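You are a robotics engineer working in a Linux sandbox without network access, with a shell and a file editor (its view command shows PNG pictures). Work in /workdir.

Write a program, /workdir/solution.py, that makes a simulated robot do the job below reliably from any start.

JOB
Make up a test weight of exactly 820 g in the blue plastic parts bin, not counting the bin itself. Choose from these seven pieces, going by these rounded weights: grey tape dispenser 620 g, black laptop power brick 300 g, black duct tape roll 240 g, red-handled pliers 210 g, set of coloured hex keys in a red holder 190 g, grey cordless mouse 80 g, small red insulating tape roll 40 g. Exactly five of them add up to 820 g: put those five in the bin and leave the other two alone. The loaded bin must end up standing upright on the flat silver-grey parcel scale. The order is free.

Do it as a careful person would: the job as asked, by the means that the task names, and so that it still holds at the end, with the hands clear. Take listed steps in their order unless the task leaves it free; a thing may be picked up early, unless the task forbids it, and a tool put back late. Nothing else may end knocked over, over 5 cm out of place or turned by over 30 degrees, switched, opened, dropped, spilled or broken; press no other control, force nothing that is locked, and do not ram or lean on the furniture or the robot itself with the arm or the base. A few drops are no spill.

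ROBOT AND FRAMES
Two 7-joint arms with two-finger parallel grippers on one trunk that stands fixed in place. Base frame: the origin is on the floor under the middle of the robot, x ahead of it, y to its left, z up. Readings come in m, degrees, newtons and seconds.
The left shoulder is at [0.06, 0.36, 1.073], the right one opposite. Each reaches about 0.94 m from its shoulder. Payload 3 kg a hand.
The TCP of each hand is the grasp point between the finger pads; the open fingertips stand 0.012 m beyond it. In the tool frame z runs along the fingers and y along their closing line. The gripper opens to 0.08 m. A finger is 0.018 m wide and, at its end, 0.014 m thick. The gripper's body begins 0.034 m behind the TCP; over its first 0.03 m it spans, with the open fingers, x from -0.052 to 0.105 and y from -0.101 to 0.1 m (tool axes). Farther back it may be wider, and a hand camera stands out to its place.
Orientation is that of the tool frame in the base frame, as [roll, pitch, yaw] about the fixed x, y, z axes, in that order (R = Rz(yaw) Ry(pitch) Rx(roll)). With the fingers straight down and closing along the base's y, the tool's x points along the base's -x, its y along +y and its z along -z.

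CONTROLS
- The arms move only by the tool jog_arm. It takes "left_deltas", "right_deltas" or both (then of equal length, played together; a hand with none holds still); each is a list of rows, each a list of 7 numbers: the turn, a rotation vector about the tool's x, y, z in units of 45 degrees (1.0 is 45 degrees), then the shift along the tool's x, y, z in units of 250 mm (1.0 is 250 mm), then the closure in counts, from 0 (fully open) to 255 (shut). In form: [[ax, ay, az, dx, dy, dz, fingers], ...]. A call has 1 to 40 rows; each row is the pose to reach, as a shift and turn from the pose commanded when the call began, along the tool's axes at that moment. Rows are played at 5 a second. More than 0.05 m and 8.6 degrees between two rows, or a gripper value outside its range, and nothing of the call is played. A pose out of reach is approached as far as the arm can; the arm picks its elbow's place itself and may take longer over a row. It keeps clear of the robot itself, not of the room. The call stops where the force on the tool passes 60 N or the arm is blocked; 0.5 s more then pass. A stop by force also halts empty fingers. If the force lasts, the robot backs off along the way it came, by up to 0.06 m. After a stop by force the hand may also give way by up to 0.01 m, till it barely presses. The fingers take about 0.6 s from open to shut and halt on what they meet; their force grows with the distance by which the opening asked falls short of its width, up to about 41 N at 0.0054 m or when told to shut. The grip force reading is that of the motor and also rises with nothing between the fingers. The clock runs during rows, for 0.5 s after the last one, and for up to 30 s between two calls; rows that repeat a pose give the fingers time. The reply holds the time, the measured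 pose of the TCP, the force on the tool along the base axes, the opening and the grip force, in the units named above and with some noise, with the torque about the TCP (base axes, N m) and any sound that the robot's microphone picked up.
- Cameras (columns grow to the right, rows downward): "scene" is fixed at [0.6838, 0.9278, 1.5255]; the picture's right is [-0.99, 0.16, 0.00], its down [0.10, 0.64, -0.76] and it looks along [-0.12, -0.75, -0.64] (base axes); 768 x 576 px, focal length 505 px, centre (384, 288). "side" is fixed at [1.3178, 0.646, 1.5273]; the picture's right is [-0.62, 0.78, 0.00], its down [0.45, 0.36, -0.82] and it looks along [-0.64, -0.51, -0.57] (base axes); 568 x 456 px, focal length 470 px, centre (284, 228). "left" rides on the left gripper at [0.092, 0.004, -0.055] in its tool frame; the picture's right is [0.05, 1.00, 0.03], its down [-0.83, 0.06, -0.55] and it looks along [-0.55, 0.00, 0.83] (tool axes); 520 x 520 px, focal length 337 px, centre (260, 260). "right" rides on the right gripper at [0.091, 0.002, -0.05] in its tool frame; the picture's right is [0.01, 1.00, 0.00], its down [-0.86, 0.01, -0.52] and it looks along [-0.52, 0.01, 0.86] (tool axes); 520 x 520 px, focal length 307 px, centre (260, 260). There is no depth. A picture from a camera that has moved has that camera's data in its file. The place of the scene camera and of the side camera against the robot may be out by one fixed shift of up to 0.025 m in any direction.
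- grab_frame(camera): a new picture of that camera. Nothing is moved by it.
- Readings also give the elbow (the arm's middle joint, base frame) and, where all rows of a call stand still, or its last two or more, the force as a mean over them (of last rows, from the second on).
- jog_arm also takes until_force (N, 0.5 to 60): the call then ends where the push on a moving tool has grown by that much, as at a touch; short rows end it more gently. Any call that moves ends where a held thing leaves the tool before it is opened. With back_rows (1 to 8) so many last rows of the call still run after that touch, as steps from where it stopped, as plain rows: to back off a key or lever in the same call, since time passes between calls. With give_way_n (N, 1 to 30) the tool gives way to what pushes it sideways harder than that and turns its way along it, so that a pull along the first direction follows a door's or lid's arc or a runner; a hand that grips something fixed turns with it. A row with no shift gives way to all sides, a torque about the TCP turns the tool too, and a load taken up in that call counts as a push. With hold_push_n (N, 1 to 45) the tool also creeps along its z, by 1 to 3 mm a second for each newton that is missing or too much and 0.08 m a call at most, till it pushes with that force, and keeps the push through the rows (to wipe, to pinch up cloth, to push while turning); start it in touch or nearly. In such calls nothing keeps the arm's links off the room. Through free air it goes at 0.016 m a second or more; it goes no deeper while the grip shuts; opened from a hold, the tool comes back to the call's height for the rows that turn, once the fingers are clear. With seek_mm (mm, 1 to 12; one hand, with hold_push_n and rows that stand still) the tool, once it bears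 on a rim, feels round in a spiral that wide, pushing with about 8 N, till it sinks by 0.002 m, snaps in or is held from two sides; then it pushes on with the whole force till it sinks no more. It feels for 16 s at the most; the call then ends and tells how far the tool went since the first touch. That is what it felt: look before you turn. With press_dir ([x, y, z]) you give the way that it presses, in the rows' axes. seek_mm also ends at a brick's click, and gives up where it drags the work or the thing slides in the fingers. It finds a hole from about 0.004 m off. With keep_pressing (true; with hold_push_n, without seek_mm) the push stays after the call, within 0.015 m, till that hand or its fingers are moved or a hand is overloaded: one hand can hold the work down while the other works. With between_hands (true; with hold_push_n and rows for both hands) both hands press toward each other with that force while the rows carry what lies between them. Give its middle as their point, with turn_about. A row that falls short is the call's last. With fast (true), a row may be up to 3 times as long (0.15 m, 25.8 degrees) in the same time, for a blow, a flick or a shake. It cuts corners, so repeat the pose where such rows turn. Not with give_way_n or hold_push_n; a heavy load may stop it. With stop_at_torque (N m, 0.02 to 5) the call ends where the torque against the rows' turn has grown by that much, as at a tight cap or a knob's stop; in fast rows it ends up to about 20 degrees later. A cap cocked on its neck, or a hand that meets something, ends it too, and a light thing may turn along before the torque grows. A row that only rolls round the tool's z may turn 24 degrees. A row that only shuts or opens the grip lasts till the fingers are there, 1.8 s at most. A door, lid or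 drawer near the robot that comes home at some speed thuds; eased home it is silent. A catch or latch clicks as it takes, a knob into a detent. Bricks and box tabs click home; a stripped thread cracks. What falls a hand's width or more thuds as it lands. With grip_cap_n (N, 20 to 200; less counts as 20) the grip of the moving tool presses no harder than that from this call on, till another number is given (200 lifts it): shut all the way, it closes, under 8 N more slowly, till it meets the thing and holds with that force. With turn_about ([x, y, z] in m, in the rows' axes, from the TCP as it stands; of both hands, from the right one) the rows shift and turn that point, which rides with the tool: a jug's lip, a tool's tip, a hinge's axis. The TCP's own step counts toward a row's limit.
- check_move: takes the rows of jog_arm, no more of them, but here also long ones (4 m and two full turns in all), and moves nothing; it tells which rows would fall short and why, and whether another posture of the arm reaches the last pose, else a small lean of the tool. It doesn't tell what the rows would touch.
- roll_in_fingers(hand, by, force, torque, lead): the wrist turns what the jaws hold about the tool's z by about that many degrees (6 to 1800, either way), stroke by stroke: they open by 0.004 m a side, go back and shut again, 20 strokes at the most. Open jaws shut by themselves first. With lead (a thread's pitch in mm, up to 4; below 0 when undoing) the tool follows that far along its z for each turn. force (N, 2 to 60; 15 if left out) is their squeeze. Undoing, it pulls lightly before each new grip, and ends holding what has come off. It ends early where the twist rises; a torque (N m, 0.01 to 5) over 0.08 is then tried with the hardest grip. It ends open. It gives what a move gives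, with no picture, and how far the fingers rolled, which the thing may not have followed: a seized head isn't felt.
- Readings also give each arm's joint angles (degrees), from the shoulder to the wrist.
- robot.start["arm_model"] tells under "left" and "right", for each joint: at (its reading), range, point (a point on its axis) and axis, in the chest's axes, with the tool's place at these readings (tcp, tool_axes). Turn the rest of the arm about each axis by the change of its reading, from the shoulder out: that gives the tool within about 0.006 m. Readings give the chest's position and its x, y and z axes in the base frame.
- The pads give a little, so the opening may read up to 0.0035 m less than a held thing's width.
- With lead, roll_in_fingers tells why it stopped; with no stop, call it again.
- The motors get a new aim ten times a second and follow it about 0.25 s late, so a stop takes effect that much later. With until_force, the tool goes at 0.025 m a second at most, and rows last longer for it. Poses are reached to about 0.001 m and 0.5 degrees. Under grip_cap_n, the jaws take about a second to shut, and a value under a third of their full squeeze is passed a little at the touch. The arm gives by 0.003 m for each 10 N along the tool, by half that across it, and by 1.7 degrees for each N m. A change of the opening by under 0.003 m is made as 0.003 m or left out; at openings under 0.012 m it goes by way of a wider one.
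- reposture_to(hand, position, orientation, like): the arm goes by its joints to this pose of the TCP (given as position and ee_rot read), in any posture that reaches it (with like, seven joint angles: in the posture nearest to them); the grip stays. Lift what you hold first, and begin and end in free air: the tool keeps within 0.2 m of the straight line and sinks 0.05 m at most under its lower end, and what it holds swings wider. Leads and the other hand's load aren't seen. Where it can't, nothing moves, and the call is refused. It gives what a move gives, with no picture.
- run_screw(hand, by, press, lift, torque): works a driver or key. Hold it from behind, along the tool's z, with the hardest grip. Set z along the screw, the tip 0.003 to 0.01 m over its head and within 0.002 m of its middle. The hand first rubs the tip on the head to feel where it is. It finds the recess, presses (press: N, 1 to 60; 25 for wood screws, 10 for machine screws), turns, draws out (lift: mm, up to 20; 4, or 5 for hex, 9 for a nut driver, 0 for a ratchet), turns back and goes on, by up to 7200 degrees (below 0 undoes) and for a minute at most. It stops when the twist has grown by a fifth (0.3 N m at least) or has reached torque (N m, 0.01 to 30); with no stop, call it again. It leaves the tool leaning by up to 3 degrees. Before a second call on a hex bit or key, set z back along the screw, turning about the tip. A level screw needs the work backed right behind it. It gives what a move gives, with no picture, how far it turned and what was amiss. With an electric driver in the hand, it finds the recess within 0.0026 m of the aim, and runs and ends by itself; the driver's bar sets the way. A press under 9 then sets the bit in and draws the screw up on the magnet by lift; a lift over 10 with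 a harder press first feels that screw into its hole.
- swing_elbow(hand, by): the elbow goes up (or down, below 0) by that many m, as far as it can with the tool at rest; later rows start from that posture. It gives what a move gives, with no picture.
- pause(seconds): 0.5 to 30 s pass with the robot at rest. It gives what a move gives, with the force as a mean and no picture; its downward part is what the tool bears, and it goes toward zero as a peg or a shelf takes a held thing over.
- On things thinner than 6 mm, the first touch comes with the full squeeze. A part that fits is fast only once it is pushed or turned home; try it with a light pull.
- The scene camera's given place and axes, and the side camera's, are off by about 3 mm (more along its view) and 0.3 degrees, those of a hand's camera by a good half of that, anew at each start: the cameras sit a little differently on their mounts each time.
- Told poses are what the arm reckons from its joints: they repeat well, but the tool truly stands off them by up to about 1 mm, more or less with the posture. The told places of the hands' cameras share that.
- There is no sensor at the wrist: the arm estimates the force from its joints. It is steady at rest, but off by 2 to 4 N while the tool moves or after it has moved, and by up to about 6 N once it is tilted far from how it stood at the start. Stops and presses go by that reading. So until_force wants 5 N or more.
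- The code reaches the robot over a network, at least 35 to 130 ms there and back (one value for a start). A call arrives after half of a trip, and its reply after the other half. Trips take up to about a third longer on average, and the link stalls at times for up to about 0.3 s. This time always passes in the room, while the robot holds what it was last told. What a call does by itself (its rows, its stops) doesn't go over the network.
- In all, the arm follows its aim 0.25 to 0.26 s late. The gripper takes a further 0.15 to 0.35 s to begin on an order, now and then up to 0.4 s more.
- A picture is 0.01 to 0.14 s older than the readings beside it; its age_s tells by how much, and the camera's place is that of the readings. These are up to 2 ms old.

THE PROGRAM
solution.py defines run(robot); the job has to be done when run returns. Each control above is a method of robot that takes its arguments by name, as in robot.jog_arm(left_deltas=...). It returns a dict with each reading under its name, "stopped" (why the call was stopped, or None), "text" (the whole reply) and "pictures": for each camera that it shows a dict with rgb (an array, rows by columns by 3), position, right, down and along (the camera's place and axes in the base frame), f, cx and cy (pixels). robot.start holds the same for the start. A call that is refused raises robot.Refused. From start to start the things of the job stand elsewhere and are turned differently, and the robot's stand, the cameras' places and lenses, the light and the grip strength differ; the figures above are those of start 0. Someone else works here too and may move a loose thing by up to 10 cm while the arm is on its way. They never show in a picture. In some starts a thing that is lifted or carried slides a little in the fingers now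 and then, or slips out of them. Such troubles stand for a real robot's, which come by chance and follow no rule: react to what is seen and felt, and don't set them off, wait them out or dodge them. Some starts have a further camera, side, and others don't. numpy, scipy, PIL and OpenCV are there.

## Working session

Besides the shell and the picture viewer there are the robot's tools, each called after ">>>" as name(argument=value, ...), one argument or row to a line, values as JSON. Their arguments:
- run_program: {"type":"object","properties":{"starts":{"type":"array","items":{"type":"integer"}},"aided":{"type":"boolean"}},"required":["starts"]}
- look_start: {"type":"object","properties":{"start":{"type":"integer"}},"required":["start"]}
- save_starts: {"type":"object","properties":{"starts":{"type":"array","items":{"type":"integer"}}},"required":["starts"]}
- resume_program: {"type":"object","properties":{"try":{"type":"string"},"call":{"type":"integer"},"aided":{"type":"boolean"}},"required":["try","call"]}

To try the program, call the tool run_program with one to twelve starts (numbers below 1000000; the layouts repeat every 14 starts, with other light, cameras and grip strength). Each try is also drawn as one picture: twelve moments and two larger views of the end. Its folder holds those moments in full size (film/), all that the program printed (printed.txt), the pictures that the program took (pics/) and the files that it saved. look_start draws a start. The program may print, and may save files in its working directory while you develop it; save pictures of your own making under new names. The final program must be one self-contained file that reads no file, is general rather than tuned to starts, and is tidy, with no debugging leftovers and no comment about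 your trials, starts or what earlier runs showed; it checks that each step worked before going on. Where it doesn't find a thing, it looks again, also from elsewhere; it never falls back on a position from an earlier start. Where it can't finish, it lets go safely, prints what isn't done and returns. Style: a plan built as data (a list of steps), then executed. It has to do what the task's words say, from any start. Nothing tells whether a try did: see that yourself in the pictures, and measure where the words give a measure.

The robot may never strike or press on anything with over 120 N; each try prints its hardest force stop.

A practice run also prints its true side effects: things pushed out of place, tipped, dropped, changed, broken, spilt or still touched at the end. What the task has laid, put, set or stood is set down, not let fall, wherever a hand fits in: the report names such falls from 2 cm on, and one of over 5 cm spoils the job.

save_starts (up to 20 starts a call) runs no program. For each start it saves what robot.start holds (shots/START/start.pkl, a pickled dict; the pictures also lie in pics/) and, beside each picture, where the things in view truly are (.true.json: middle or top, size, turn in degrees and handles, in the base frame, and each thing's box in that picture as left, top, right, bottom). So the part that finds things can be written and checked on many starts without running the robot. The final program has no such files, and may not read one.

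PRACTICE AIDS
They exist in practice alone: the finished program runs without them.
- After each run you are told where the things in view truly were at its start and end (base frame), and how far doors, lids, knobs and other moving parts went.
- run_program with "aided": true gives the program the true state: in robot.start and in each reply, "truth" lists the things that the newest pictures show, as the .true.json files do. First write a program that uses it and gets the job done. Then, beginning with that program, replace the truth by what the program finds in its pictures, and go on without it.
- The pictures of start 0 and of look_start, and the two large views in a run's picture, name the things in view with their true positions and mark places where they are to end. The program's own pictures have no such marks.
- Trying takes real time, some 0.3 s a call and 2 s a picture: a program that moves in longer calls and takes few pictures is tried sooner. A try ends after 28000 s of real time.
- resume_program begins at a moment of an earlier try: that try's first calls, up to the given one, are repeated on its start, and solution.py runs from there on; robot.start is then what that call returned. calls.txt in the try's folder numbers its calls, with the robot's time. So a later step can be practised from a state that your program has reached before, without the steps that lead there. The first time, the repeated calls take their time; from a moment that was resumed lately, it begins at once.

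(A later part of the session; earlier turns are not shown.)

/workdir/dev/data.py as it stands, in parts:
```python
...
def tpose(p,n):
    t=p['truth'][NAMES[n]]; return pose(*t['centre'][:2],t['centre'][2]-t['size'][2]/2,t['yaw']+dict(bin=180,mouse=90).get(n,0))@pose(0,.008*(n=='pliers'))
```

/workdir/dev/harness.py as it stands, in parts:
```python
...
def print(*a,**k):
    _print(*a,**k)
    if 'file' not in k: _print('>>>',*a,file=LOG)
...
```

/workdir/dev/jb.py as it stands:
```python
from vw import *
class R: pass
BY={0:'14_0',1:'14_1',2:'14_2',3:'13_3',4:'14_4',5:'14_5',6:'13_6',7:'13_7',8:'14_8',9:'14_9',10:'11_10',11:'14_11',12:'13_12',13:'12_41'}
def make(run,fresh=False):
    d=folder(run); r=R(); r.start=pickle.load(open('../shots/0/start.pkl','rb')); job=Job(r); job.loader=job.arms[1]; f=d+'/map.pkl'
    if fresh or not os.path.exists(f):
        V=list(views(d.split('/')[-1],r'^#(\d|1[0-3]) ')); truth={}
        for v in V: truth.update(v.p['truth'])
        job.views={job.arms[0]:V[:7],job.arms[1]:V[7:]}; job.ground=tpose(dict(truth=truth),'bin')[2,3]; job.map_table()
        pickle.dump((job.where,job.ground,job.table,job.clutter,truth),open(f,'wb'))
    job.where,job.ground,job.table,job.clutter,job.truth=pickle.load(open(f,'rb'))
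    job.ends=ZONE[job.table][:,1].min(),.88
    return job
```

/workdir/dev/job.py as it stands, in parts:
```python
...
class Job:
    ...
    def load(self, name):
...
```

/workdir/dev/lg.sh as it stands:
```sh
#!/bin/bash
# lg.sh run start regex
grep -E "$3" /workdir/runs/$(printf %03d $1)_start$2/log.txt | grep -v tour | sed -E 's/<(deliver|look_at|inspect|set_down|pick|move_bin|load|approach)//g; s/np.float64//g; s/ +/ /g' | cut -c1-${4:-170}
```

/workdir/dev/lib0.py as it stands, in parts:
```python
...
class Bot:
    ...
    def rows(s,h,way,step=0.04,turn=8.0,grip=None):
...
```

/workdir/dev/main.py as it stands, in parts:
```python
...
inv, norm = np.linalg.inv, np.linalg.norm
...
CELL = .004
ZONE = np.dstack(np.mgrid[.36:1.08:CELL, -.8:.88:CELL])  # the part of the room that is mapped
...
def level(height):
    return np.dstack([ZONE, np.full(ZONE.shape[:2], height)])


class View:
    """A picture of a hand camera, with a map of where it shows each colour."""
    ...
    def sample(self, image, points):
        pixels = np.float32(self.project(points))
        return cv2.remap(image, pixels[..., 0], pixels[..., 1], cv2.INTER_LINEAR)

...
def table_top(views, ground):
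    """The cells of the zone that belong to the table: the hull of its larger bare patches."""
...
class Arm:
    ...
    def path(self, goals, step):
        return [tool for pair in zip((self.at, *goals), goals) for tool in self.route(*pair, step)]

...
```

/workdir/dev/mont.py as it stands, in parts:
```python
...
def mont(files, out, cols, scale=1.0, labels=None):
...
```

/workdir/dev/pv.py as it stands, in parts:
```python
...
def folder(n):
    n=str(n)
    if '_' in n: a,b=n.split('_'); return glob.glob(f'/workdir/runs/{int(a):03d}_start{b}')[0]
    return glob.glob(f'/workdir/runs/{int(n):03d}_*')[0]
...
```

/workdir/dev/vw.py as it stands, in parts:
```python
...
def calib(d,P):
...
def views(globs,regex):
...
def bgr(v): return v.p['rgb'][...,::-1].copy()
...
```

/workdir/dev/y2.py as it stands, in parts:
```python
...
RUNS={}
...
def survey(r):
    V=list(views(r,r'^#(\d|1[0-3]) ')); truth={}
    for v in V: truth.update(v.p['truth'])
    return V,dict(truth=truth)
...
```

View /workdir/runs/023_start124/film.png

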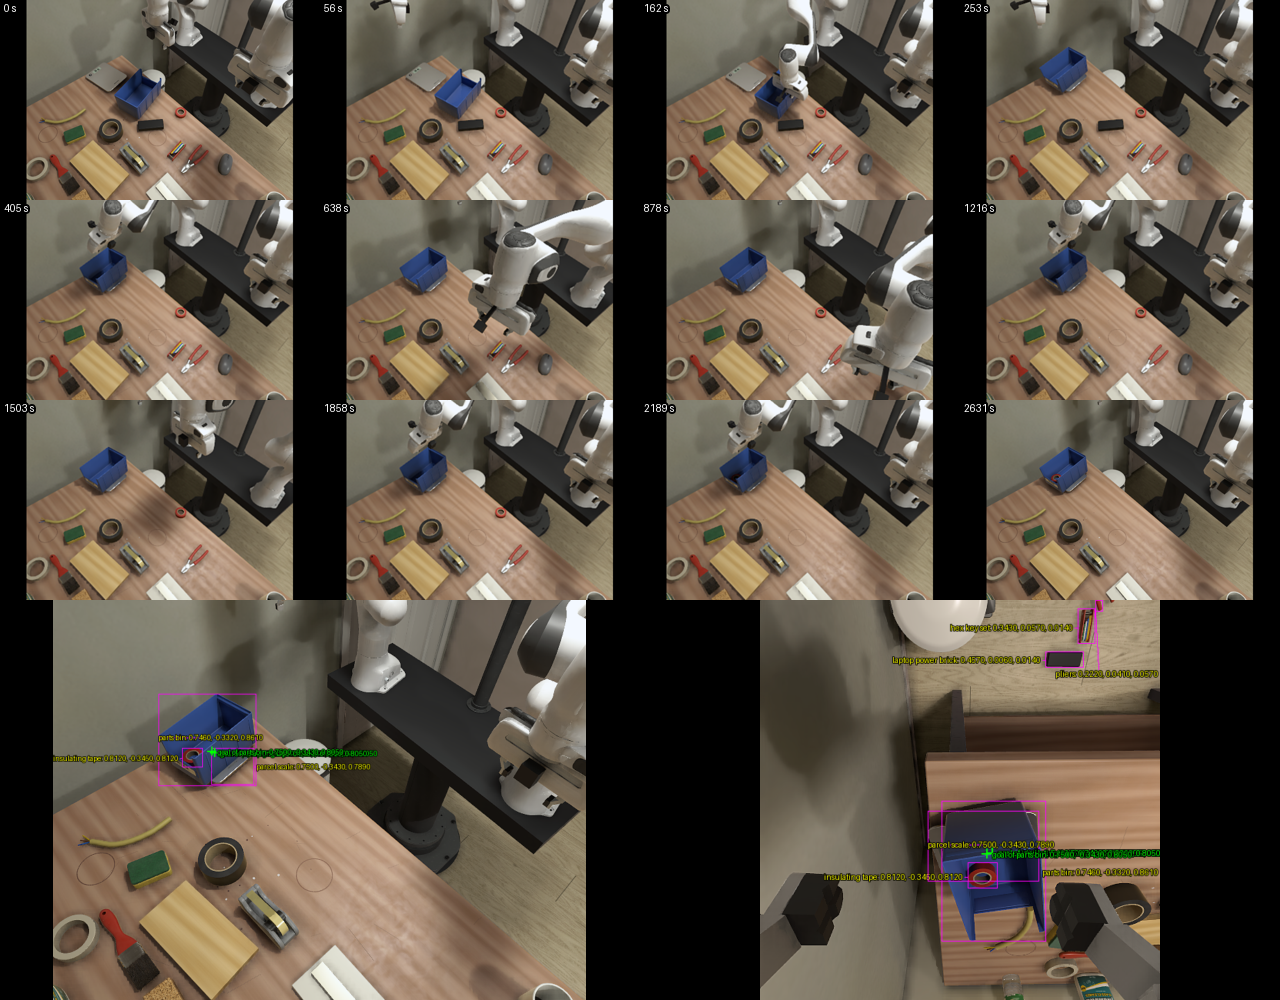

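```bash
cd /workdir/dev && ./lg.sh 23 124 "##|>>>|set_down" 190 | head -60
```

```text
 ## survey bin at [ 0.681 -0.062 0.784] 110 err [1.1 0.7 3. ] 0 1.265
 ## survey scale at [ 0.749 -0.345 0.784] 15 err [-1.2 -1.8 3.5] 0 1.244
 ## survey brick at [0.733 0.118 0.784] 148 err [-1. 1.7 3.5] 0 1.285
 ## survey tape at [0.556 0.154 0.784] 0 err [1. 0.9 3. ] -49 1.457
 ## survey pliers at [0.682 0.392 0.784] 8 err [0.6 0.7 3.5] 1 1.325
 ## survey keys at [0.718 0.308 0.784] 10 err [-0.5 0.9 3.5] -0 1.207
 ## survey mouse at [0.574 0.499 0.784] 29 err [-0.7 2. 3.5] -176 1.217
 ## survey bin at [ 0.682 -0.062 0.78 ] 110 err [1.5 1.1 0. ] 0 1.367
 ## survey scale at [ 0.75 -0.344 0.78 ] 15 err [ 0.3 -1.4 0.5] 0 1.507
 ## survey brick at [0.735 0.116 0.78 ] 148 err [1.1 0.5 0.5] 0 1.514
 ## survey tape at [0.556 0.154 0.78 ] 0 err [ 0.8 0.9 -0. ] -49 1.565
 ## survey pliers at [0.682 0.392 0.78 ] 8 err [0.9 1.4 0.5] 1 1.401
 ## survey keys at [0.719 0.308 0.78 ] 10 err [1.2 1.4 0.5] -0 1.194
 ## survey mouse at [0.576 0.5 0.78 ] 28 err [1. 3. 0.5] -177 1.27
 ## inspect scale at [ 0.749 -0.343 0.78 ] 16 err [-0.5 -0.2 0.5] 1 1.625
 ## inspect bin at [ 0.679 -0.062 0.78 ] 110 err [-0.6 0.6 0. ] 0 2.046
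 ## grasp bin 0.208 right [0.073 0. 0.097] [90. 0. 0.] 0.05 (array([ 0.746, -0.33 ]), -74)
 ## hover bin at [ 0.674 -0.064 0.78 ] 109 err [-5.6 -1. 0. ] -1 0.006 1.558 1.551
 52 t170 r travel bin [767.6, -399.8, 989.7] F [0.3, -0.2, -2.4] gap 0.0029 43.8 E361 J [2, 33, -6, 84, 3, 63, -21] 
 53 t172 r travel bin [767.6, -399.6, 989.6] F [0.1, -0.5, -2.3] gap 0.0029 44.1 E361 J [2, 33, -6, 84, 3, 63, -21] 
 54 t173 r travel bin [766.0, -399.9, 988.5] F [0.2, -0.1, -1.3] gap 0.0029 43.7 E361 J [2, 32, -6, 85, 4, 63, -21] 
 55 t176 r travel bin [765.2, -400.6, 934.0] F [-0.4, -0.8, -1.4] gap 0.0029 44.5 E364 J [1, 36, -5, 87, 4, 58, -22] 
 56 pic#19 r deliver bin true in tool [-0.0, 71.2, -37.6] yaw -90 tilt 1 at [0.745, -0.332, 0.897] 106.0
 57 t178 r deliver bin [766.3, -400.6, 899.8] F [-0.2, -1.5, 0.5] gap 0.0029 44.1 E361 J [1, 39, -6, 88, 4, 54, -21] 
 58 t180 r set_down bin [766.2, -400.1, 896.9] F [0.0, -1.1, 1.1] gap 0.0029 43.3 E364 J [1, 39, -5, 88, 5, 54, -22] STOP stopped in row 6 (right hand): the force
 59 t182 r set_down bin [765.4, -401.5, 897.1] F [-0.2, -0.4, 1.9] gap 0.0029 44.1 E364 J [1, 39, -5, 88, 5, 54, -22] STOP stopped in row 5 (right hand): the force
 60 t183 r let_go bin [765.7, -401.3, 897.3] F [-1.1, -1.0, 0.7] gap 0.0151 0.0 E364 J [0, 39, -5, 88, 5, 54, -22] 
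 61 t185 r let_go bin [765.2, -399.7, 941.1] F [0.8, -0.6, -0.1] gap 0.0151 0.1 E360 J [2, 35, -6, 88, 3, 57, -21] 
 62 t186 r let_go bin [765.2, -399.7, 940.9] F [0.7, -0.6, -0.2] gap 0.0151 0.1 E360 J [2, 35, -6, 88, 3, 57, -21] 
 63 t187 r let_go bin [765.9, -401.3, 942.7] F [0.2, -0.2, 0.3] gap 0.0151 0.1 E365 J [1, 36, -5, 86, 4, 59, -22] 
 ## survey bin at [ 0.746 -0.331 0.798] -74 err [1.1 0.6 0. ] 0 1.157
 ## survey scale at [ 0.75 -0.342 0.78 ] 15 err [0.2 0.8 0.5] 0 1.863
 ## survey brick at [0.735 0.116 0.78 ] 148 err [1.1 0.5 0.5] 0 1.514
 ## survey tape at [0.556 0.154 0.78 ] 0 err [ 0.8 0.9 -0. ] -49 1.546
 ## survey pliers at [0.681 0.392 0.78 ] 8 err [-0. 1.3 0.5] 1 1.391
 ## survey keys at [0.718 0.308 0.78 ] 10 err [0.5 1.2 0.5] -0 1.181
 ## survey mouse at [0.575 0.5 0.78 ] 27 err [0.1 2.5 0.5] -178 1.255
 ## inspect bin at [ 0.745 -0.331 0.798] -74 err [0.1 0.6 0. ] 0 1.847
 ## inspect brick at [0.734 0.118 0.78 ] 148 err [-0.5 1.7 0.5] -0 1.899
 ## grasp brick 0.3 left [0. 0. 0.015] [180. 0. 0.] 0.068 (array([0.52, 0. ]), 90)
 ## hover brick at [0.732 0.119 0.78 ] 148 err [-2.3 2.6 0.5] -0 0.002 1.856 1.685
117 t295 l travel brick [519.8, 0.1, 824.6] F [-0.1, -0.2, -1.8] gap 0.0518 44.1 E308 J [0, 36, 38, 118, -36, 38, -28] 
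118 t296 l travel brick [519.9, 0.2, 834.5] F [-0.3, 0.0, -2.1] gap 0.0518 44.0 E311 J [-1, 35, 39, 118, -34, 39, -29] 
119 pic#39 l deliver brick true in tool [2.2, -0.9, -1.5] yaw -180 tilt 0 at [0.519, -0.002, 0.833] 90.0
120 t298 l deliver brick [520.2, -0.2, 799.6] F [0.3, 0.4, -1.0] gap 0.0518 44.1 E303 J [2, 38, 35, 117, -38, 36, -27] 
121 t300 l set_down brick [520.5, -0.5, 795.4] F [1.2, 0.3, -1.4] gap 0.0518 43.5 E302 J [2, 39, 35, 117, -38, 36, -27] STOP stopped in row 6 (left hand): the force 
122 t302 l set_down brick [519.8, -0.0, 795.4] F [1.9, 0.6, -2.2] gap 0.0518 44.3 E302 J [2, 39, 35, 117, -38, 36, -27] STOP stopped in row 5 (left hand): the force 
123 t303 l let_go brick [519.7, -0.2, 795.5] F [0.9, 0.4, 0.7] gap 0.0641 0.9 E302 J [2, 39, 35, 117, -38, 36, -27] 
124 t305 l let_go brick [519.8, -0.1, 839.7] F [-1.9, 0.0, 1.3] gap 0.0641 0.0 E310 J [-1, 34, 39, 118, -34, 39, -30] ('heard', 'thud')
 ## inspect brick at [0.388 0.001 0.78 ] 174 err [-69.3 -7.4 780.5] 79 0.458
 ## inspect brick at [0.515 0.013 0.78 ] 93 err [ 57.5 5. 780.5] -2 0.227
>>> Trying to put the power brick in the bin: the power brick cannot be made out.
 ## survey bin at [ 0.747 -0.332 0.798] -74 err [1.8 0.2 0. ] 0 1.143
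 ## survey scale at [ 0.75 -0.342 0.78 ] 15 err [0.3 0.6 0.5] 0 1.882
 ## survey brick at [ 0.783 -0.419 0.798] 14 err [ 325.8 -427.5 798.5] -81 0.701
 ## survey tape at [0.556 0.154 0.78 ] 0 err [ 0.8 0.9 -0. ] -49 1.548
 ## survey pliers at [0.681 0.392 0.78 ] 8 err [0.5 1.2 0.5] 1 1.379
 ## survey keys at [0.719 0.308 0.78 ] 10 err [1.5 1.4 0.5] -0 1.195
 ## survey mouse at [0.575 0.5 0.78 ] 27 err [0.1 2.5 0.5] -178 1.266
 ## inspect bin at [ 0.745 -0.331 0.798] -74 err [-0. 1. 0.] 0 1.868
```

```bash
cd /workdir/dev && cat y2.py | head -20; cat pv.py; cat mont.py; cat > z4.py <<'E'
from jb import *
ims=[];lab=[]
for run in ['23_%d'%s for s in range(117,125)]:
    job=make(run); d=folder(run); V=list(views(d.split('/')[-1],r'^#(\d|1[0-3]) '))
    P=level(job.ground); tot=0;w=1e-3
    for v in V:
        ray=v.eye-P; k=ray[...,2]**2/(ray**2).sum(-1)**2*v.sample(v.open,P); tot=tot+k[...,None]*v.sample(np.float32(bgr(v)),P); w=w+k
    im=np.uint8(tot/w[...,None]); im=cv2.resize(im,None,fx=1.5,fy=1.5)
    c,_=cv2.findContours(np.uint8(job.table),0,1); cv2.polylines(im,[np.int32(c[0]*1.5)],True,(0,255,0),1)
    ims.append(im); lab.append(run)
mont(ims,'/workdir/view/a.jpg',2,1,lab)
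E
python3 z4.py
```

```text
from jb import *
NAMES.update({n:NAMES[kind(n)] for n in SHAPES})
RUNS={}
for d in sorted(glob.glob('/workdir/runs/*/pics.pkl')):
    r=d.split('/')[-2]
    if int(r[:3])>=12 and int(r[:3]) not in (16,17): RUNS[int(r.split('start')[1])]=r
def survey(r):
    V=list(views(r,r'^#(\d|1[0-3]) ')); truth={}
    for v in V: truth.update(v.p['truth'])
    return V,dict(truth=truth)
if __name__=='__main__':
  VAR={'a':(.067,.0255,(.017,.027)),'b':(.067,.0255,(.023,.027)),'c':(.067,.0255,(.026,.027)),'d':(.066,.025,(.023,.027))}
  S=[];C=[]
  for s,r in sorted(RUNS.items()):
    V,t=survey(r); N=[v for v in views(r,'look_at.* brick ')][:3]; o=[];c=[]
    for k,(x,y,z) in VAR.items():
        SHAPES['brick']=[('black',rounded(x,y,.005,z))]
        T=tpose(t,'brick'); F=refine('brick',T,V); o.append((quality('brick',F,V),1000*apart(F,T)))
        c.append([(quality('brick',F,[v]),1000*apart(F,T)) for v in N for T in [tpose(v.p,'brick')] for F in [refine('brick',T,[v])]])
    S.append(o); c=np.array(c).reshape(len(VAR),-1,2); C+=list(c.transpose(1,0,2)); print(s,np.round(np.array(o)[:,0],2),*np.round(c[...,0].T,2))
import sys,pickle,glob,re,cv2
from mont import mont
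def folder(n):
    n=str(n)
    if '_' in n: a,b=n.split('_'); return glob.glob(f'/workdir/runs/{int(a):03d}_start{b}')[0]
    return glob.glob(f'/workdir/runs/{int(n):03d}_*')[0]
def load(n):
    P=pickle.load(open((n if '/' in str(n) else folder(n))+'/pics.pkl','rb'))
    for p in P:
        if 'jpg' in p: p['rgb']=cv2.imdecode(p['jpg'],1)
    return P
if __name__=='__main__':
    P=[(n,i,p) for n in sys.argv[1].split(',') for i,p in enumerate(load(n)) if re.search(sys.argv[2],f"#{i} {p['tag']} {p['cam']}")]
    mont([p['rgb'][...,::-1].copy() for n,i,p in P],'/workdir/view/a.jpg',int(sys.argv[3]),float(sys.argv[4]),[f"{n} {i} {p['tag'].split('<')[0]}" for n,i,p in P]); print(len(P))
import sys, numpy as np, cv2
def mont(files, out, cols, scale=1.0, labels=None):
    ims=[cv2.imread(f) if isinstance(f,str) else f for f in files]
    ims=[cv2.resize(i,None,fx=scale,fy=scale,interpolation=cv2.INTER_AREA if scale<1 else cv2.INTER_CUBIC) if scale!=1 else i.copy() for i in ims]
    h=max(i.shape[0] for i in ims); w=max(i.shape[1] for i in ims)
    rows=(len(ims)+cols-1)//cols
    M=np.zeros((rows*h,cols*w,3),np.uint8)
    for k,i in enumerate(ims):
        if labels: cv2.putText(i,str(labels[k]),(4,16),0,0.5,(0,255,0),1)
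        M[k//cols*h:k//cols*h+i.shape[0],k%cols*w:k%cols*w+i.shape[1]]=i
    cv2.imwrite(out,M)
if __name__=='__main__':
    mont(sys.argv[4:],sys.argv[1],int(sys.argv[2]),float(sys.argv[3]),labels=[f[-28:] for f in sys.argv[4:]])
```

View /workdir/view/a.jpg

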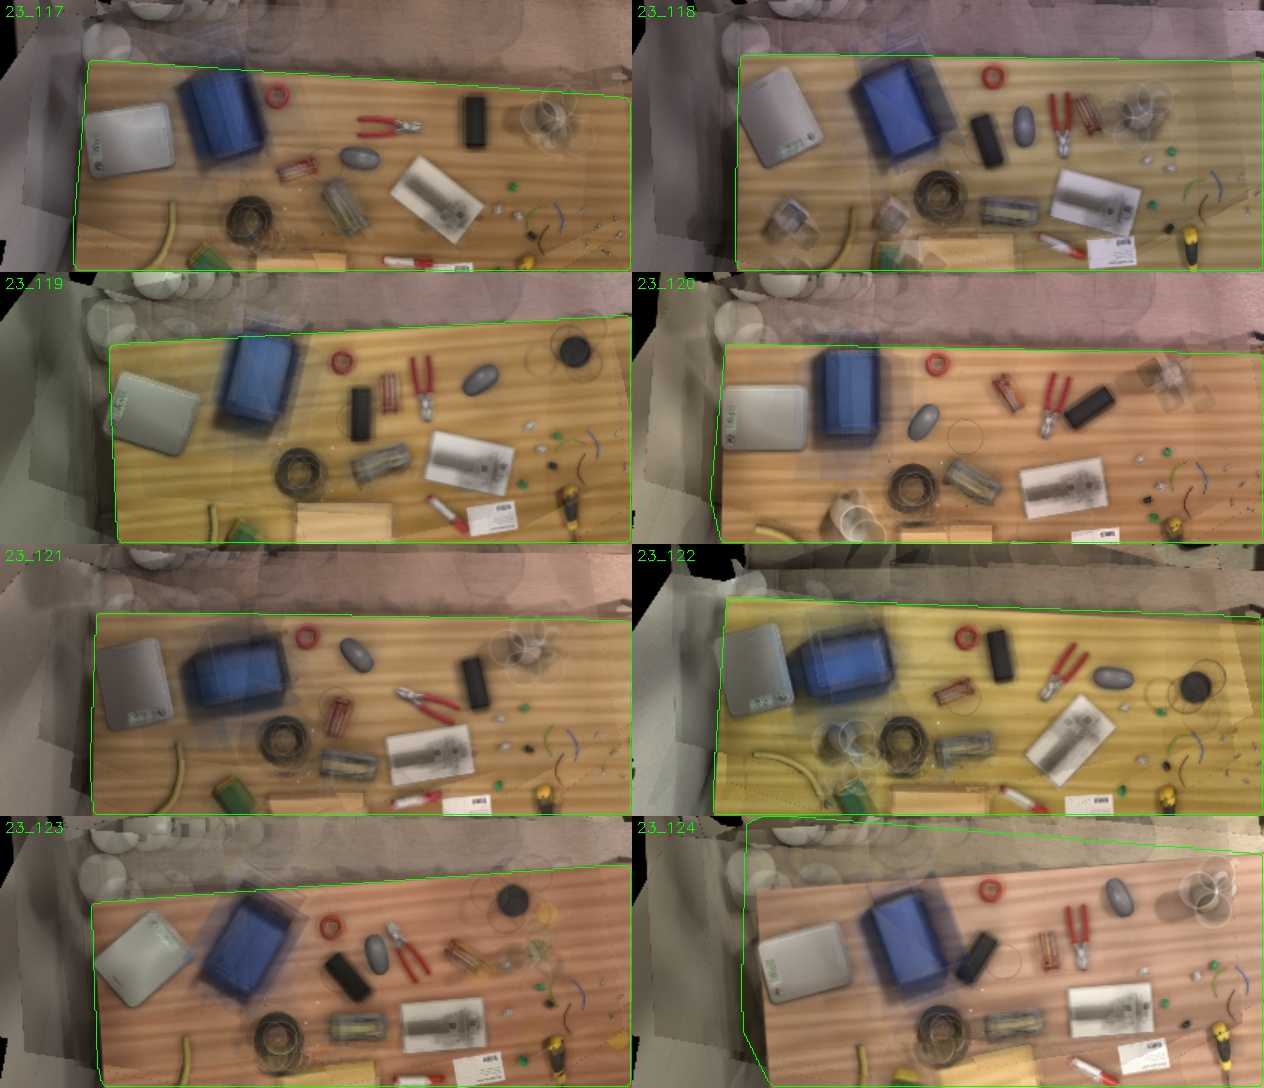

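```bash
cd /workdir/dev && cat > z5.py <<'E'
from y2 import *
# cache per-view top-down layers (chroma rel. neutral, light, open weight)
os.makedirs('/workdir/cache',exist_ok=True)
for s,r in sorted(RUNS.items()):
    f=f'/workdir/cache/top{s}.pkl'
    if not os.path.exists(f):
        d='/workdir/runs/'+r; V,t=survey(r); C=pickle.load(open(d+'/calib.pkl','rb')); g=tpose(t,'bin')[2,3]; P=level(g); L=[]
        for v in V:
            w=View(v.p,v.p['tool'],v.p['gap']); n,wood=C[v.p['cam']][0]; wood=wood-n; c=w.chroma-np.float32(n)
            a=np.dstack([c@wood/(wood@wood),(c[...,0]*wood[1]-c[...,1]*wood[0])/(wood@wood),w.light]).astype(np.float32)
            ray=v.eye-P; L.append((np.float16(v.sample(a,P)),np.float16(ray[...,2]**2/(ray**2).sum(-1)**2*(v.sample(v.open,P)>.99))))
        pickle.dump((L,table_top(V,g),[C[c][0][1]-C[c][0][0] for c in C],t),open(f,'wb'))
    L,top,wood,t=pickle.load(open(f,'rb'))
    M=sum(np.float32(a)*w[...,None] for a,w in L)/(sum(np.float32(w) for a,w in L)[...,None]+1e-3)
    X,Y=ZONE[...,0],ZONE[...,1]
    fl=M[(X>.39)&(X<.44)&(Y>-.05)&(Y<.4)]; tb=M[(X>.62)&(X<.9)&(Y>-.3)&(Y<.7)]; e=Y[top].min(); wl=M[(X>.6)&(X<.9)&(Y<e-.03)&(Y>e-.08)]
    print(s,s%14,'wood',np.round(wood[0],2),'floor',np.round(np.median(fl,0),2),'table',np.round(np.median(tb,0),2),'wall',np.round(np.median(wl,0),2),'front %.3f end %.3f'%(X[top&(abs(Y)<.01)].min(),e),flush=True)
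E
time python3 z5.py
```

```text
0 0 wood [ 0.17 -0.63] floor [ 0.27 -0.1   4.56] table [ 0.79 -0.01  4.77] wall [ 0.09 -0.14  3.86] front 0.552 end -0.552
1 1 wood [ 0.27 -0.46] floor [ 0.16 -0.26  4.71] table [ 0.78 -0.02  4.72] wall [ 0.11 -0.15  4.12] front 0.544 end -0.524
2 2 wood [ 0.24 -0.41] floor [ 0.16 -0.24  4.82] table [ 0.77 -0.02  4.97] wall [ 0.1  -0.2   4.48] front 0.564 end -0.588
3 3 wood [ 0.1  -0.77] floor [ 0.03 -0.16  4.53] table [ 0.82 -0.01  4.85] wall [ 0.03 -0.04  4.36] front 0.532 end -0.696
4 4 wood [ 0.11 -0.56] floor [ 0.23 -0.12  4.62] table [ 0.79 -0.01  4.79] wall [ 0.18 -0.05  4.14] front 0.548 end -0.584
5 5 wood [ 0.22 -0.2 ] floor [0.39 0.13 4.6 ] table [ 0.83 -0.04  4.79] wall [ 0.27 -0.13  4.39] front 0.540 end -0.608
6 6 wood [ 0.28 -0.22] floor [ 0.43 -0.11  4.5 ] table [ 0.81 -0.06  4.69] wall [0.24 0.1  4.64] front 0.508 end -0.560
7 7 wood [ 0.24 -0.23] floor [ 0.28 -0.46  4.49] table [ 0.79 -0.05  4.67] wall [ 0.27 -0.28  4.25] front 0.524 end -0.532
8 8 wood [ 0.27 -0.2 ] floor [0.44 0.11 4.54] table [ 0.87 -0.05  4.88] wall [0.17 0.01 4.37] front 0.556 end -0.568
9 9 wood [ 0.22 -0.33] floor [ 0.36 -0.27  4.32] table [ 0.78 -0.04  4.6 ] wall [ 0.3  -0.11  4.17] front 0.544 end -0.584
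10 10 wood [ 0.14 -0.2 ] floor [ 0.45 -0.46  4.41] table [ 0.84 -0.02  4.63] wall [ 0.15 -0.36  4.2 ] front 0.524 end -0.616
11 11 wood [ 0.36 -0.2 ] floor [ 0.33 -0.07  4.6 ] table [ 0.82 -0.06  4.49] wall [ 0.27 -0.12  4.29] front 0.548 end -0.556
12 12 wood [ 0.11 -0.57] floor [ 0.04 -0.26  4.56] table [ 0.76 -0.01  4.77] wall [ 0.02 -0.25  3.99] front 0.520 end -0.468
13 13 wood [ 0.25 -0.21] floor [0.51 0.13 4.59] table [ 0.84 -0.05  4.84] wall [ 0.16 -0.01  4.41] front 0.540 end -0.604
41 13 wood [ 0.13 -0.36] floor [ 0.46 -0.16  4.66] table [ 0.8  -0.01  5.04] wall [ 0.14 -0.15  4.35] front 0.544 end -0.608
100 2 wood [ 0.19 -0.22] floor [ 0.56 -0.18  4.67] table [ 0.8  -0.05  4.59] wall [ 0.25 -0.02  4.24] front 0.536 end -0.604
101 3 wood [ 0.35 -0.29] floor [ 0.41 -0.04  4.82] table [ 0.85 -0.04  4.81] wall [0.19 0.02 4.28] front 0.532 end -0.696
102 4 wood [ 0.17 -0.29] floor [ 0.15 -0.36  4.49] table [ 0.83 -0.03  4.62] wall [ 0.25 -0.11  4.13] front 0.544 end -0.592
103 5 wood [ 0.2  -0.13] floor [ 0.65 -0.11  4.45] table [ 0.84 -0.06  4.76] wall [0.29 0.16 4.36] front 0.548 end -0.624
104 6 wood [ 0.13 -0.39] floor [ 0.14 -0.49  4.57] table [ 0.78 -0.01  4.68] wall [0.35 0.   4.46] front 0.508 end -0.528
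105 7 wood [ 0.11 -0.48] floor [ 0.13 -0.15  4.72] table [ 0.76 -0.02  4.9 ] wall [ 0.38 -0.06  4.42] front 0.524 end -0.512
106 8 wood [ 0.22 -0.25] floor [0.61 0.26 4.66] table [ 0.85 -0.07  4.85] wall [0.27 0.25 4.45] front 0.560 end -0.576
107 9 wood [ 0.24 -0.13] floor [ 0.49 -0.37  4.29] table [ 0.82 -0.05  4.72] wall [ 0.25 -0.29  4.32] front 0.544 end -0.568
108 10 wood [ 0.1  -0.75] floor [ 0.17 -0.2   4.65] table [ 0.79 -0.01  4.96] wall [ 0.17 -0.07  4.21] front 0.520 end -0.584
109 11 wood [ 0.15 -0.4 ] floor [ 0.39 -0.22  4.56] table [ 0.79 -0.01  4.56] wall [ 0.26 -0.07  4.15] front 0.548 end -0.556
110 12 wood [ 0.22 -0.21] floor [0.48 0.2  4.5 ] table [ 0.74 -0.07  4.68] wall [0.33 0.14 4.18] front 0.520 end -0.472
111 13 wood [ 0.34 -0.24] floor [0.44 0.13 4.59] table [ 0.86 -0.05  4.72] wall [ 0.09 -0.12  4.16] front 0.528 end -0.604
112 0 wood [ 0.05 -0.45] floor [ 0.14 -0.32  4.8 ] table [ 0.79 -0.    4.92] wall [ 0.24 -0.29  4.13] front 0.552 end -0.552
113 1 wood [ 0.22 -0.3 ] floor [ 0.31 -0.17  4.94] table [ 0.68 -0.03  5.02] wall [ 0.19 -0.06  4.52] front 0.552 end -0.524
114 2 wood [ 0.12 -0.48] floor [ 0.26 -0.09  4.69] table [ 0.74 -0.01  4.86] wall [ 0.23 -0.02  4.23] front 0.536 end -0.588
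116 4 wood [ 0.27 -0.37] floor [0.39 0.08 4.87] table [ 0.82 -0.04  4.7 ] wall [ 0.23 -0.01  4.42] front 0.552 end -0.588
117 5 wood [ 0.23 -0.38] floor [ 0.36 -0.22  4.53] table [ 0.81 -0.03  4.65] wall [ 0.06 -0.15  4.33] front 0.556 end -0.604
118 6 wood [ 0.1  -0.37] floor [ 0.14 -0.32  4.55] table [ 0.77 -0.01  4.68] wall [ 0.33 -0.09  3.87] front 0.508 end -0.524
119 7 wood [ 0.22 -0.49] floor [ 0.19 -0.23  4.67] table [ 0.74 -0.02  4.76] wall [ 0.24 -0.02  4.12] front 0.524 end -0.508
120 8 wood [ 0.21 -0.3 ] floor [ 0.21 -0.32  4.74] table [ 0.84 -0.04  4.82] wall [0.3  0.03 4.64] front 0.560 end -0.592
121 9 wood [ 0.18 -0.34] floor [ 0.41 -0.27  4.59] table [ 0.78 -0.01  4.67] wall [ 0.21 -0.09  4.27] front 0.548 end -0.560
122 10 wood [ 0.14 -0.54] floor [ 0.32 -0.16  4.43] table [ 0.82 -0.02  4.9 ] wall [ 0.07 -0.06  4.53] front 0.520 end -0.584
123 11 wood [ 0.3  -0.26] floor [0.31 0.   4.74] table [ 0.82 -0.06  4.63] wall [ 0.29 -0.1   4.15] front 0.548 end -0.556
124 12 wood [ 0.2  -0.15] floor [0.57 0.26 4.88] table [ 0.75 -0.06  4.84] wall [0.23 0.19 4.53] front 0.388 end -0.508
real	0m40.259s
user	0m35.852s
sys	0m1.373s
```

```bash
cd /workdir/dev && cat > z6.py <<'E'
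from y2 import *
X,Y=ZONE[...,0],ZONE[...,1]
def steps(L,axis):
    tot=0;ws=1e-3
    for a,w in L:
        a=np.float32(a); w=cv2.erode(np.float32(w),np.ones((3,3)))
        tot=tot+np.gradient(a,axis=axis)*w[...,None]; ws=ws+w
    return tot/ws[...,None]
def scan(G,yaws,axis,span):
    out=[]
    for yaw in yaws:
        M=cv2.getRotationMatrix2D((200,45),float(yaw),1); R=cv2.warpAffine(G,M,G.shape[1::-1])
        R=R[:,span] if axis==0 else R[span]
        out.append(np.median(R,axis=1-axis))
    return np.array(out)
for s,r in sorted(RUNS.items(),key=lambda q:(q[0]%14,q[0])):
    L,top,wood,t=pickle.load(open(f'/workdir/cache/top{s}.pkl','rb')); yaws=np.arange(-12,12.1,.25)
    A=scan(steps(L,0),yaws,0,np.s_[80:380]); o=[]
    for sc in (A[...,0],norm(A[...,:2],axis=-1)):
        k,i=np.unravel_index(sc.argmax(),sc.shape); b=sc[k,i]; sc=sc.copy(); sc[:,max(0,i-3):i+4]=0
        o.append('yaw %.1f x %.3f %.3f/%.3f'%(yaws[k],X[i,0],b,sc.max()))
    B=scan(steps(L,1),[yaws[k]],1,np.s_[i+2:i+110])[0]
    for sc in (B[...,0],norm(B[...,:2],axis=-1)):
        jj=sc.argmax(); b=sc[jj]; sc=sc.copy(); sc[max(0,jj-3):jj+4]=0; o.append('y %.3f %.3f/%.3f'%(Y[0,jj],b,sc.max()))
    print(s,s%14,*o,'neg %.3f'%B[...,0].min(),'old %.3f'%Y[top].min(),sep=' | ')
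E
time python3 z6.py
```

```text
0 | 0 | yaw -2.5 x 0.548 0.129/0.088 | yaw -2.5 x 0.548 0.130/0.089 | y -0.560 0.223/0.074 | y -0.560 0.227/0.074 | neg -0.024 | old -0.552
112 | 0 | yaw -1.5 x 0.532 0.130/0.116 | yaw -1.5 x 0.532 0.137/0.123 | y -0.552 0.172/0.090 | y -0.552 0.231/0.097 | neg -0.047 | old -0.552
1 | 1 | yaw -6.8 x 0.540 0.204/0.088 | yaw -6.8 x 0.540 0.211/0.092 | y -0.536 0.301/0.082 | y -0.536 0.317/0.083 | neg -0.081 | old -0.524
113 | 1 | yaw -6.5 x 0.536 0.116/0.075 | yaw -7.0 x 0.540 0.126/0.075 | y -0.536 0.172/0.089 | y -0.536 0.175/0.115 | neg -0.115 | old -0.524
2 | 2 | yaw 2.5 x 0.536 0.184/0.082 | yaw 2.5 x 0.536 0.194/0.083 | y -0.568 0.169/0.067 | y -0.568 0.169/0.080 | neg -0.080 | old -0.588
100 | 2 | yaw 2.2 x 0.536 0.116/0.076 | yaw 2.2 x 0.536 0.123/0.077 | y -0.576 0.144/0.090 | y -0.576 0.145/0.104 | neg -0.102 | old -0.604
114 | 2 | yaw 2.0 x 0.536 0.162/0.064 | yaw 2.2 x 0.536 0.163/0.064 | y -0.572 0.212/0.078 | y -0.572 0.225/0.079 | neg -0.064 | old -0.588
3 | 3 | yaw 6.0 x 0.532 0.187/0.088 | yaw 6.0 x 0.532 0.191/0.093 | y -0.640 0.344/0.023 | y -0.640 0.344/0.027 | neg -0.026 | old -0.696
101 | 3 | yaw 6.0 x 0.532 0.111/0.063 | yaw 6.0 x 0.532 0.113/0.063 | y -0.640 0.263/0.026 | y -0.640 0.263/0.037 | neg -0.037 | old -0.696
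4 | 4 | yaw 0.0 x 0.532 0.167/0.126 | yaw 0.0 x 0.532 0.168/0.128 | y -0.584 0.268/0.044 | y -0.584 0.269/0.044 | neg -0.036 | old -0.584
102 | 4 | yaw -0.2 x 0.536 0.178/0.090 | yaw -0.2 x 0.536 0.186/0.117 | y -0.588 0.189/0.052 | y -0.588 0.192/0.094 | neg -0.094 | old -0.592
116 | 4 | yaw -0.2 x 0.536 0.124/0.075 | yaw -0.2 x 0.536 0.128/0.075 | y -0.588 0.172/0.047 | y -0.588 0.175/0.078 | neg -0.078 | old -0.588
5 | 5 | yaw 4.2 x 0.552 0.104/0.074 | yaw 4.2 x 0.552 0.104/0.080 | y -0.564 0.190/0.052 | y -0.564 0.191/0.054 | neg -0.029 | old -0.608
103 | 5 | yaw 2.0 x 1.024 0.079/0.065 | yaw 1.5 x 1.028 0.080/0.073 | y -0.116 0.505/0.388 | y -0.116 0.762/0.677 | neg -0.544 | old -0.624
117 | 5 | yaw 4.2 x 0.552 0.101/0.075 | yaw 4.2 x 0.552 0.107/0.076 | y -0.564 0.192/0.045 | y -0.564 0.201/0.045 | neg -0.026 | old -0.604
6 | 6 | yaw 1.0 x 0.504 0.187/0.059 | yaw 1.0 x 0.504 0.187/0.059 | y -0.556 0.112/0.062 | y -0.556 0.112/0.086 | neg -0.053 | old -0.560
104 | 6 | yaw 0.8 x 0.504 0.249/0.063 | yaw 1.0 x 0.504 0.275/0.063 | y -0.516 0.094/0.048 | y -0.516 0.167/0.139 | neg -0.048 | old -0.528
118 | 6 | yaw 0.8 x 0.508 0.240/0.064 | yaw 1.0 x 0.508 0.253/0.064 | y -0.516 0.171/0.043 | y -0.516 0.219/0.070 | neg -0.050 | old -0.524
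7 | 7 | yaw -2.8 x 0.520 0.216/0.070 | yaw -2.8 x 0.520 0.234/0.070 | y -0.520 0.080/0.050 | y -0.560 0.151/0.145 | neg -0.078 | old -0.532
105 | 7 | yaw -2.8 x 0.520 0.242/0.083 | yaw -2.8 x 0.520 0.244/0.083 | y -0.516 0.133/0.064 | y -0.516 0.138/0.066 | neg -0.033 | old -0.512
119 | 7 | yaw -2.8 x 0.520 0.231/0.072 | yaw -2.8 x 0.520 0.238/0.072 | y -0.516 0.204/0.037 | y -0.516 0.209/0.071 | neg -0.033 | old -0.508
8 | 8 | yaw 0.8 x 0.540 0.106/0.085 | yaw 0.8 x 0.540 0.114/0.085 | y -0.104 0.084/0.079 | y -0.560 0.160/0.105 | neg -0.105 | old -0.568
106 | 8 | yaw -0.5 x 1.028 0.077/0.069 | yaw 0.5 x 0.540 0.099/0.078 | y -0.572 0.297/0.270 | y -0.572 0.440/0.292 | neg -0.187 | old -0.576
120 | 8 | yaw 0.8 x 0.540 0.151/0.100 | yaw 0.8 x 0.540 0.156/0.118 | y -0.140 0.232/0.094 | y -0.140 0.236/0.137 | neg -0.122 | old -0.592
9 | 9 | yaw 0.2 x 0.536 0.122/0.068 | yaw 0.2 x 0.536 0.126/0.068 | y -0.568 0.101/0.049 | y -0.568 0.103/0.059 | neg -0.034 | old -0.584
107 | 9 | yaw 1.0 x 0.544 0.117/0.072 | yaw 1.2 x 0.544 0.132/0.072 | y -0.552 0.124/0.108 | y -0.548 0.196/0.108 | neg -0.025 | old -0.568
121 | 9 | yaw 0.0 x 0.536 0.111/0.064 | yaw 0.0 x 0.536 0.117/0.064 | y -0.568 0.061/0.054 | y -0.552 0.091/0.066 | neg -0.024 | old -0.560
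10 | 10 | yaw 3.0 x 0.520 0.189/0.096 | yaw 3.0 x 0.520 0.205/0.096 | y -0.576 0.251/0.070 | y -0.576 0.291/0.231 | neg -0.041 | old -0.616
108 | 10 | yaw 3.0 x 0.520 0.197/0.082 | yaw 3.0 x 0.520 0.199/0.107 | y -0.556 0.199/0.045 | y -0.556 0.219/0.045 | neg -0.021 | old -0.584
122 | 10 | yaw 2.8 x 0.524 0.180/0.073 | yaw 3.2 x 0.524 0.182/0.074 | y -0.552 0.309/0.067 | y -0.552 0.310/0.068 | neg -0.028 | old -0.584
11 | 11 | yaw -4.0 x 0.544 0.157/0.062 | yaw -4.0 x 0.544 0.157/0.063 | y -0.564 0.154/0.058 | y -0.564 0.154/0.058 | neg -0.020 | old -0.556
109 | 11 | yaw -4.5 x 0.548 0.125/0.088 | yaw -4.5 x 0.548 0.132/0.094 | y -0.580 0.092/0.072 | y -0.564 0.119/0.103 | neg -0.026 | old -0.556
123 | 11 | yaw -4.0 x 0.544 0.143/0.068 | yaw -4.0 x 0.544 0.143/0.068 | y -0.564 0.126/0.074 | y -0.564 0.131/0.109 | neg -0.021 | old -0.556
12 | 12 | yaw -3.8 x 0.516 0.271/0.087 | yaw -3.8 x 0.516 0.277/0.087 | y -0.476 0.293/0.031 | y -0.476 0.321/0.032 | neg -0.025 | old -0.468
110 | 12 | yaw -3.8 x 0.516 0.181/0.079 | yaw -3.8 x 0.516 0.197/0.079 | y -0.544 0.121/0.086 | y -0.544 0.196/0.191 | neg -0.081 | old -0.472
124 | 12 | yaw -4.0 x 0.520 0.152/0.078 | yaw -4.0 x 0.520 0.171/0.078 | y -0.544 0.216/0.142 | y -0.544 0.327/0.318 | neg -0.154 | old -0.508
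13 | 13 | yaw 4.8 x 0.540 0.079/0.062 | yaw 4.8 x 0.540 0.079/0.063 | y -0.564 0.265/0.032 | y -0.564 0.269/0.037 | neg -0.037 | old -0.604
41 | 13 | yaw 2.5 x 1.016 0.094/0.081 | yaw 2.5 x 1.016 0.094/0.088 | y -0.112 0.258/0.252 | y -0.224 0.288/0.280 | neg -0.238 | old -0.608
111 | 13 | yaw 5.0 x 0.540 0.095/0.066 | yaw 5.0 x 0.540 0.095/0.066 | y -0.564 0.238/0.041 | y -0.564 0.238/0.042 | neg -0.036 | old -0.604
real	0m9.047s
user	0m9.145s
sys	0m0.092s
```

```bash
cd /workdir/dev && cat > z7.py <<'E'
from y2 import *
X,Y=ZONE[...,0],ZONE[...,1]
for s,r in sorted(RUNS.items(),key=lambda q:(q[0]%14,q[0])):
    L,top,wood,t=pickle.load(open(f'/workdir/cache/top{s}.pkl','rb'))
    M=sum(np.float32(a)*w[...,None] for a,w in L)/(sum(np.float32(w) for a,w in L)[...,None]+1e-3); o=[]
    W=sum(np.clip(np.float32(a[...,0])-abs(np.float32(a[...,1])),0,1)*w for a,w in L)/(sum(np.float32(w) for a,w in L)+1e-3)
    cols=np.arange(80,380); rows=np.arange(3,85,.5); slopes=np.arange(-.21,.211,.005)
    for A,k in ((M[...,0],1),(W,1),(W,2),(W,3)):
        G=np.float32(np.roll(A,-k,0)-np.roll(A,k,0))
        sc=np.array([np.median(cv2.remap(G,np.float32(cols+0*rows[:,None]),np.float32(rows[:,None]+b*(cols-200)),1),axis=1) for b in slopes])
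        a,i=np.unravel_index(sc.argmax(),sc.shape); best=sc[a,i]; sc[:,max(0,i-12):i+13]=0
        o.append('%5.1f %.3f %.2f/%.2f'%(np.degrees(slopes[a]),.36+rows[i]*CELL,best,sc.max()))
    print('%3d %2d'%(s,s%14),*o,sep=' | ')
E
time python3 z7.py
```

```text
  0  0 |  -2.9 0.550 0.26/0.13 |  -2.6 0.550 0.28/0.09 |  -2.6 0.546 0.41/0.14 |  -2.3 0.542 0.55/0.16
112  0 |  -1.4 0.532 0.26/0.13 |  -1.4 0.534 0.30/0.12 |  -1.1 0.534 0.48/0.19 |  -2.6 0.542 0.61/0.27
  1  1 |  -6.9 0.540 0.41/0.10 |  -6.9 0.540 0.45/0.09 |  -6.6 0.540 0.58/0.15 |  -6.0 0.534 0.68/0.17
113  1 |  -6.9 0.538 0.25/0.11 |  -6.9 0.538 0.29/0.12 |  -6.9 0.534 0.34/0.19 |  -6.6 0.528 0.36/0.24
  2  2 |   2.6 0.536 0.35/0.14 |   2.6 0.536 0.40/0.16 |   1.1 0.534 0.57/0.29 |   1.4 0.532 0.71/0.32
100  2 |   2.3 0.536 0.23/0.10 |   2.6 0.536 0.27/0.09 |   1.1 0.534 0.39/0.14 |   1.7 0.530 0.46/0.14
114  2 |   2.3 0.536 0.32/0.11 |   2.0 0.536 0.32/0.09 |   1.7 0.534 0.58/0.14 |   1.4 0.532 0.66/0.19
  3  3 |   6.0 0.532 0.38/0.13 |   6.3 0.532 0.41/0.11 |   6.6 0.532 0.53/0.16 |   6.0 0.530 0.62/0.24
101  3 |   6.0 0.530 0.24/0.10 |   5.7 0.530 0.31/0.09 |   5.4 0.528 0.36/0.15 |   6.0 0.528 0.39/0.15
  4  4 |   0.0 0.532 0.33/0.12 |   0.0 0.532 0.35/0.09 |   0.0 0.540 0.43/0.14 |   0.0 0.540 0.65/0.25
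102  4 |  -0.3 0.536 0.35/0.11 |  -0.3 0.536 0.39/0.09 |  -0.6 0.542 0.50/0.14 |  -0.3 0.544 0.75/0.26
116  4 |  -0.3 0.536 0.24/0.12 |   0.0 0.548 0.27/0.09 |   0.0 0.540 0.30/0.14 |   0.0 0.540 0.48/0.17
  5  5 |   4.0 0.554 0.21/0.10 |   4.0 0.554 0.28/0.10 |   4.6 0.552 0.34/0.16 |   4.9 0.550 0.37/0.19
103  5 |   4.0 0.554 0.13/0.09 |   4.3 0.554 0.19/0.08 |   4.6 0.554 0.21/0.13 |   3.7 0.548 0.24/0.13
117  5 |   4.3 0.552 0.20/0.10 |   4.3 0.554 0.27/0.10 |   4.6 0.554 0.36/0.20 |   4.9 0.550 0.41/0.24
  6  6 |   0.9 0.506 0.41/0.10 |   0.9 0.506 0.45/0.08 |   1.1 0.506 0.53/0.12 |   0.9 0.510 0.57/0.15
104  6 |   0.9 0.506 0.49/0.11 |   0.9 0.506 0.56/0.08 |   0.9 0.508 0.75/0.13 |   1.1 0.510 0.79/0.14
118  6 |   0.9 0.506 0.51/0.11 |   0.9 0.506 0.55/0.08 |   0.9 0.510 0.76/0.13 |   1.1 0.512 0.82/0.15
  7  7 |  -2.6 0.520 0.42/0.11 |  -2.9 0.522 0.51/0.10 |  -2.9 0.524 0.69/0.15 |  -2.6 0.526 0.76/0.16
105  7 |  -2.6 0.518 0.48/0.13 |  -2.6 0.520 0.51/0.10 |  -2.3 0.518 0.68/0.16 |  -2.9 0.524 0.75/0.16
119  7 |  -2.9 0.520 0.47/0.11 |  -2.9 0.520 0.55/0.10 |  -2.9 0.522 0.71/0.15 |  -2.9 0.524 0.77/0.16
  8  8 |   0.9 0.538 0.20/0.10 |   1.1 0.556 0.24/0.08 |   1.7 0.554 0.27/0.13 |   0.9 0.548 0.41/0.16
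106  8 |   1.4 0.556 0.13/0.10 |   1.1 0.558 0.23/0.09 |   1.4 0.560 0.27/0.23 |   1.1 0.548 0.32/0.13
120  8 |   0.9 0.540 0.31/0.11 |   0.9 0.540 0.36/0.13 |   0.6 0.542 0.44/0.23 |   0.9 0.548 0.53/0.32
  9  9 |   0.0 0.536 0.24/0.10 |   0.6 0.534 0.31/0.08 |   0.6 0.540 0.48/0.14 |   0.3 0.540 0.66/0.23
107  9 |   0.9 0.544 0.23/0.10 |   1.1 0.544 0.33/0.09 |   0.9 0.540 0.52/0.14 |   0.6 0.538 0.70/0.24
121  9 |   0.0 0.536 0.22/0.10 |   1.1 0.546 0.29/0.08 |   1.7 0.544 0.41/0.13 |   0.6 0.538 0.60/0.27
 10 10 |   3.2 0.520 0.37/0.12 |   3.2 0.522 0.49/0.11 |   2.6 0.520 0.68/0.16 |   2.9 0.520 0.71/0.18
108 10 |   2.9 0.522 0.44/0.14 |   2.9 0.522 0.46/0.11 |   2.9 0.520 0.64/0.18 |   2.9 0.522 0.71/0.19
122 10 |   2.9 0.522 0.37/0.12 |   3.2 0.524 0.43/0.09 |   3.2 0.522 0.56/0.14 |   2.9 0.522 0.65/0.16
 11 11 |  -4.0 0.544 0.30/0.09 |  -4.0 0.546 0.33/0.08 |  -4.0 0.544 0.44/0.12 |  -3.4 0.538 0.51/0.13
109 11 |  -4.3 0.546 0.25/0.10 |  -4.3 0.548 0.32/0.09 |  -3.7 0.540 0.41/0.14 |  -3.7 0.542 0.55/0.17
123 11 |  -4.3 0.546 0.29/0.10 |  -4.3 0.546 0.28/0.08 |  -4.0 0.542 0.40/0.13 |  -2.9 0.540 0.47/0.14
 12 12 |  -4.0 0.518 0.56/0.10 |  -4.0 0.518 0.55/0.08 |  -4.0 0.520 0.74/0.13 |  -4.0 0.524 0.79/0.14
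110 12 |  -3.7 0.516 0.36/0.09 |  -4.0 0.518 0.41/0.08 |  -4.0 0.516 0.51/0.13 |  -4.0 0.520 0.55/0.15
124 12 |  -4.0 0.520 0.31/0.09 |  -4.0 0.518 0.41/0.07 |  -4.0 0.518 0.52/0.13 |  -4.3 0.520 0.56/0.15
 13 13 |   4.9 0.540 0.15/0.09 |   4.9 0.540 0.23/0.06 |   5.2 0.538 0.29/0.10 |   5.7 0.536 0.31/0.13
 41 13 |   4.9 0.540 0.15/0.12 |   4.9 0.540 0.22/0.10 |   5.2 0.540 0.28/0.20 |   5.7 0.538 0.31/0.22
111 13 |   4.9 0.540 0.18/0.10 |   4.9 0.540 0.27/0.06 |   5.4 0.538 0.33/0.11 |   5.7 0.536 0.36/0.17
real	0m10.253s
user	0m10.351s
sys	0m0.089s
```

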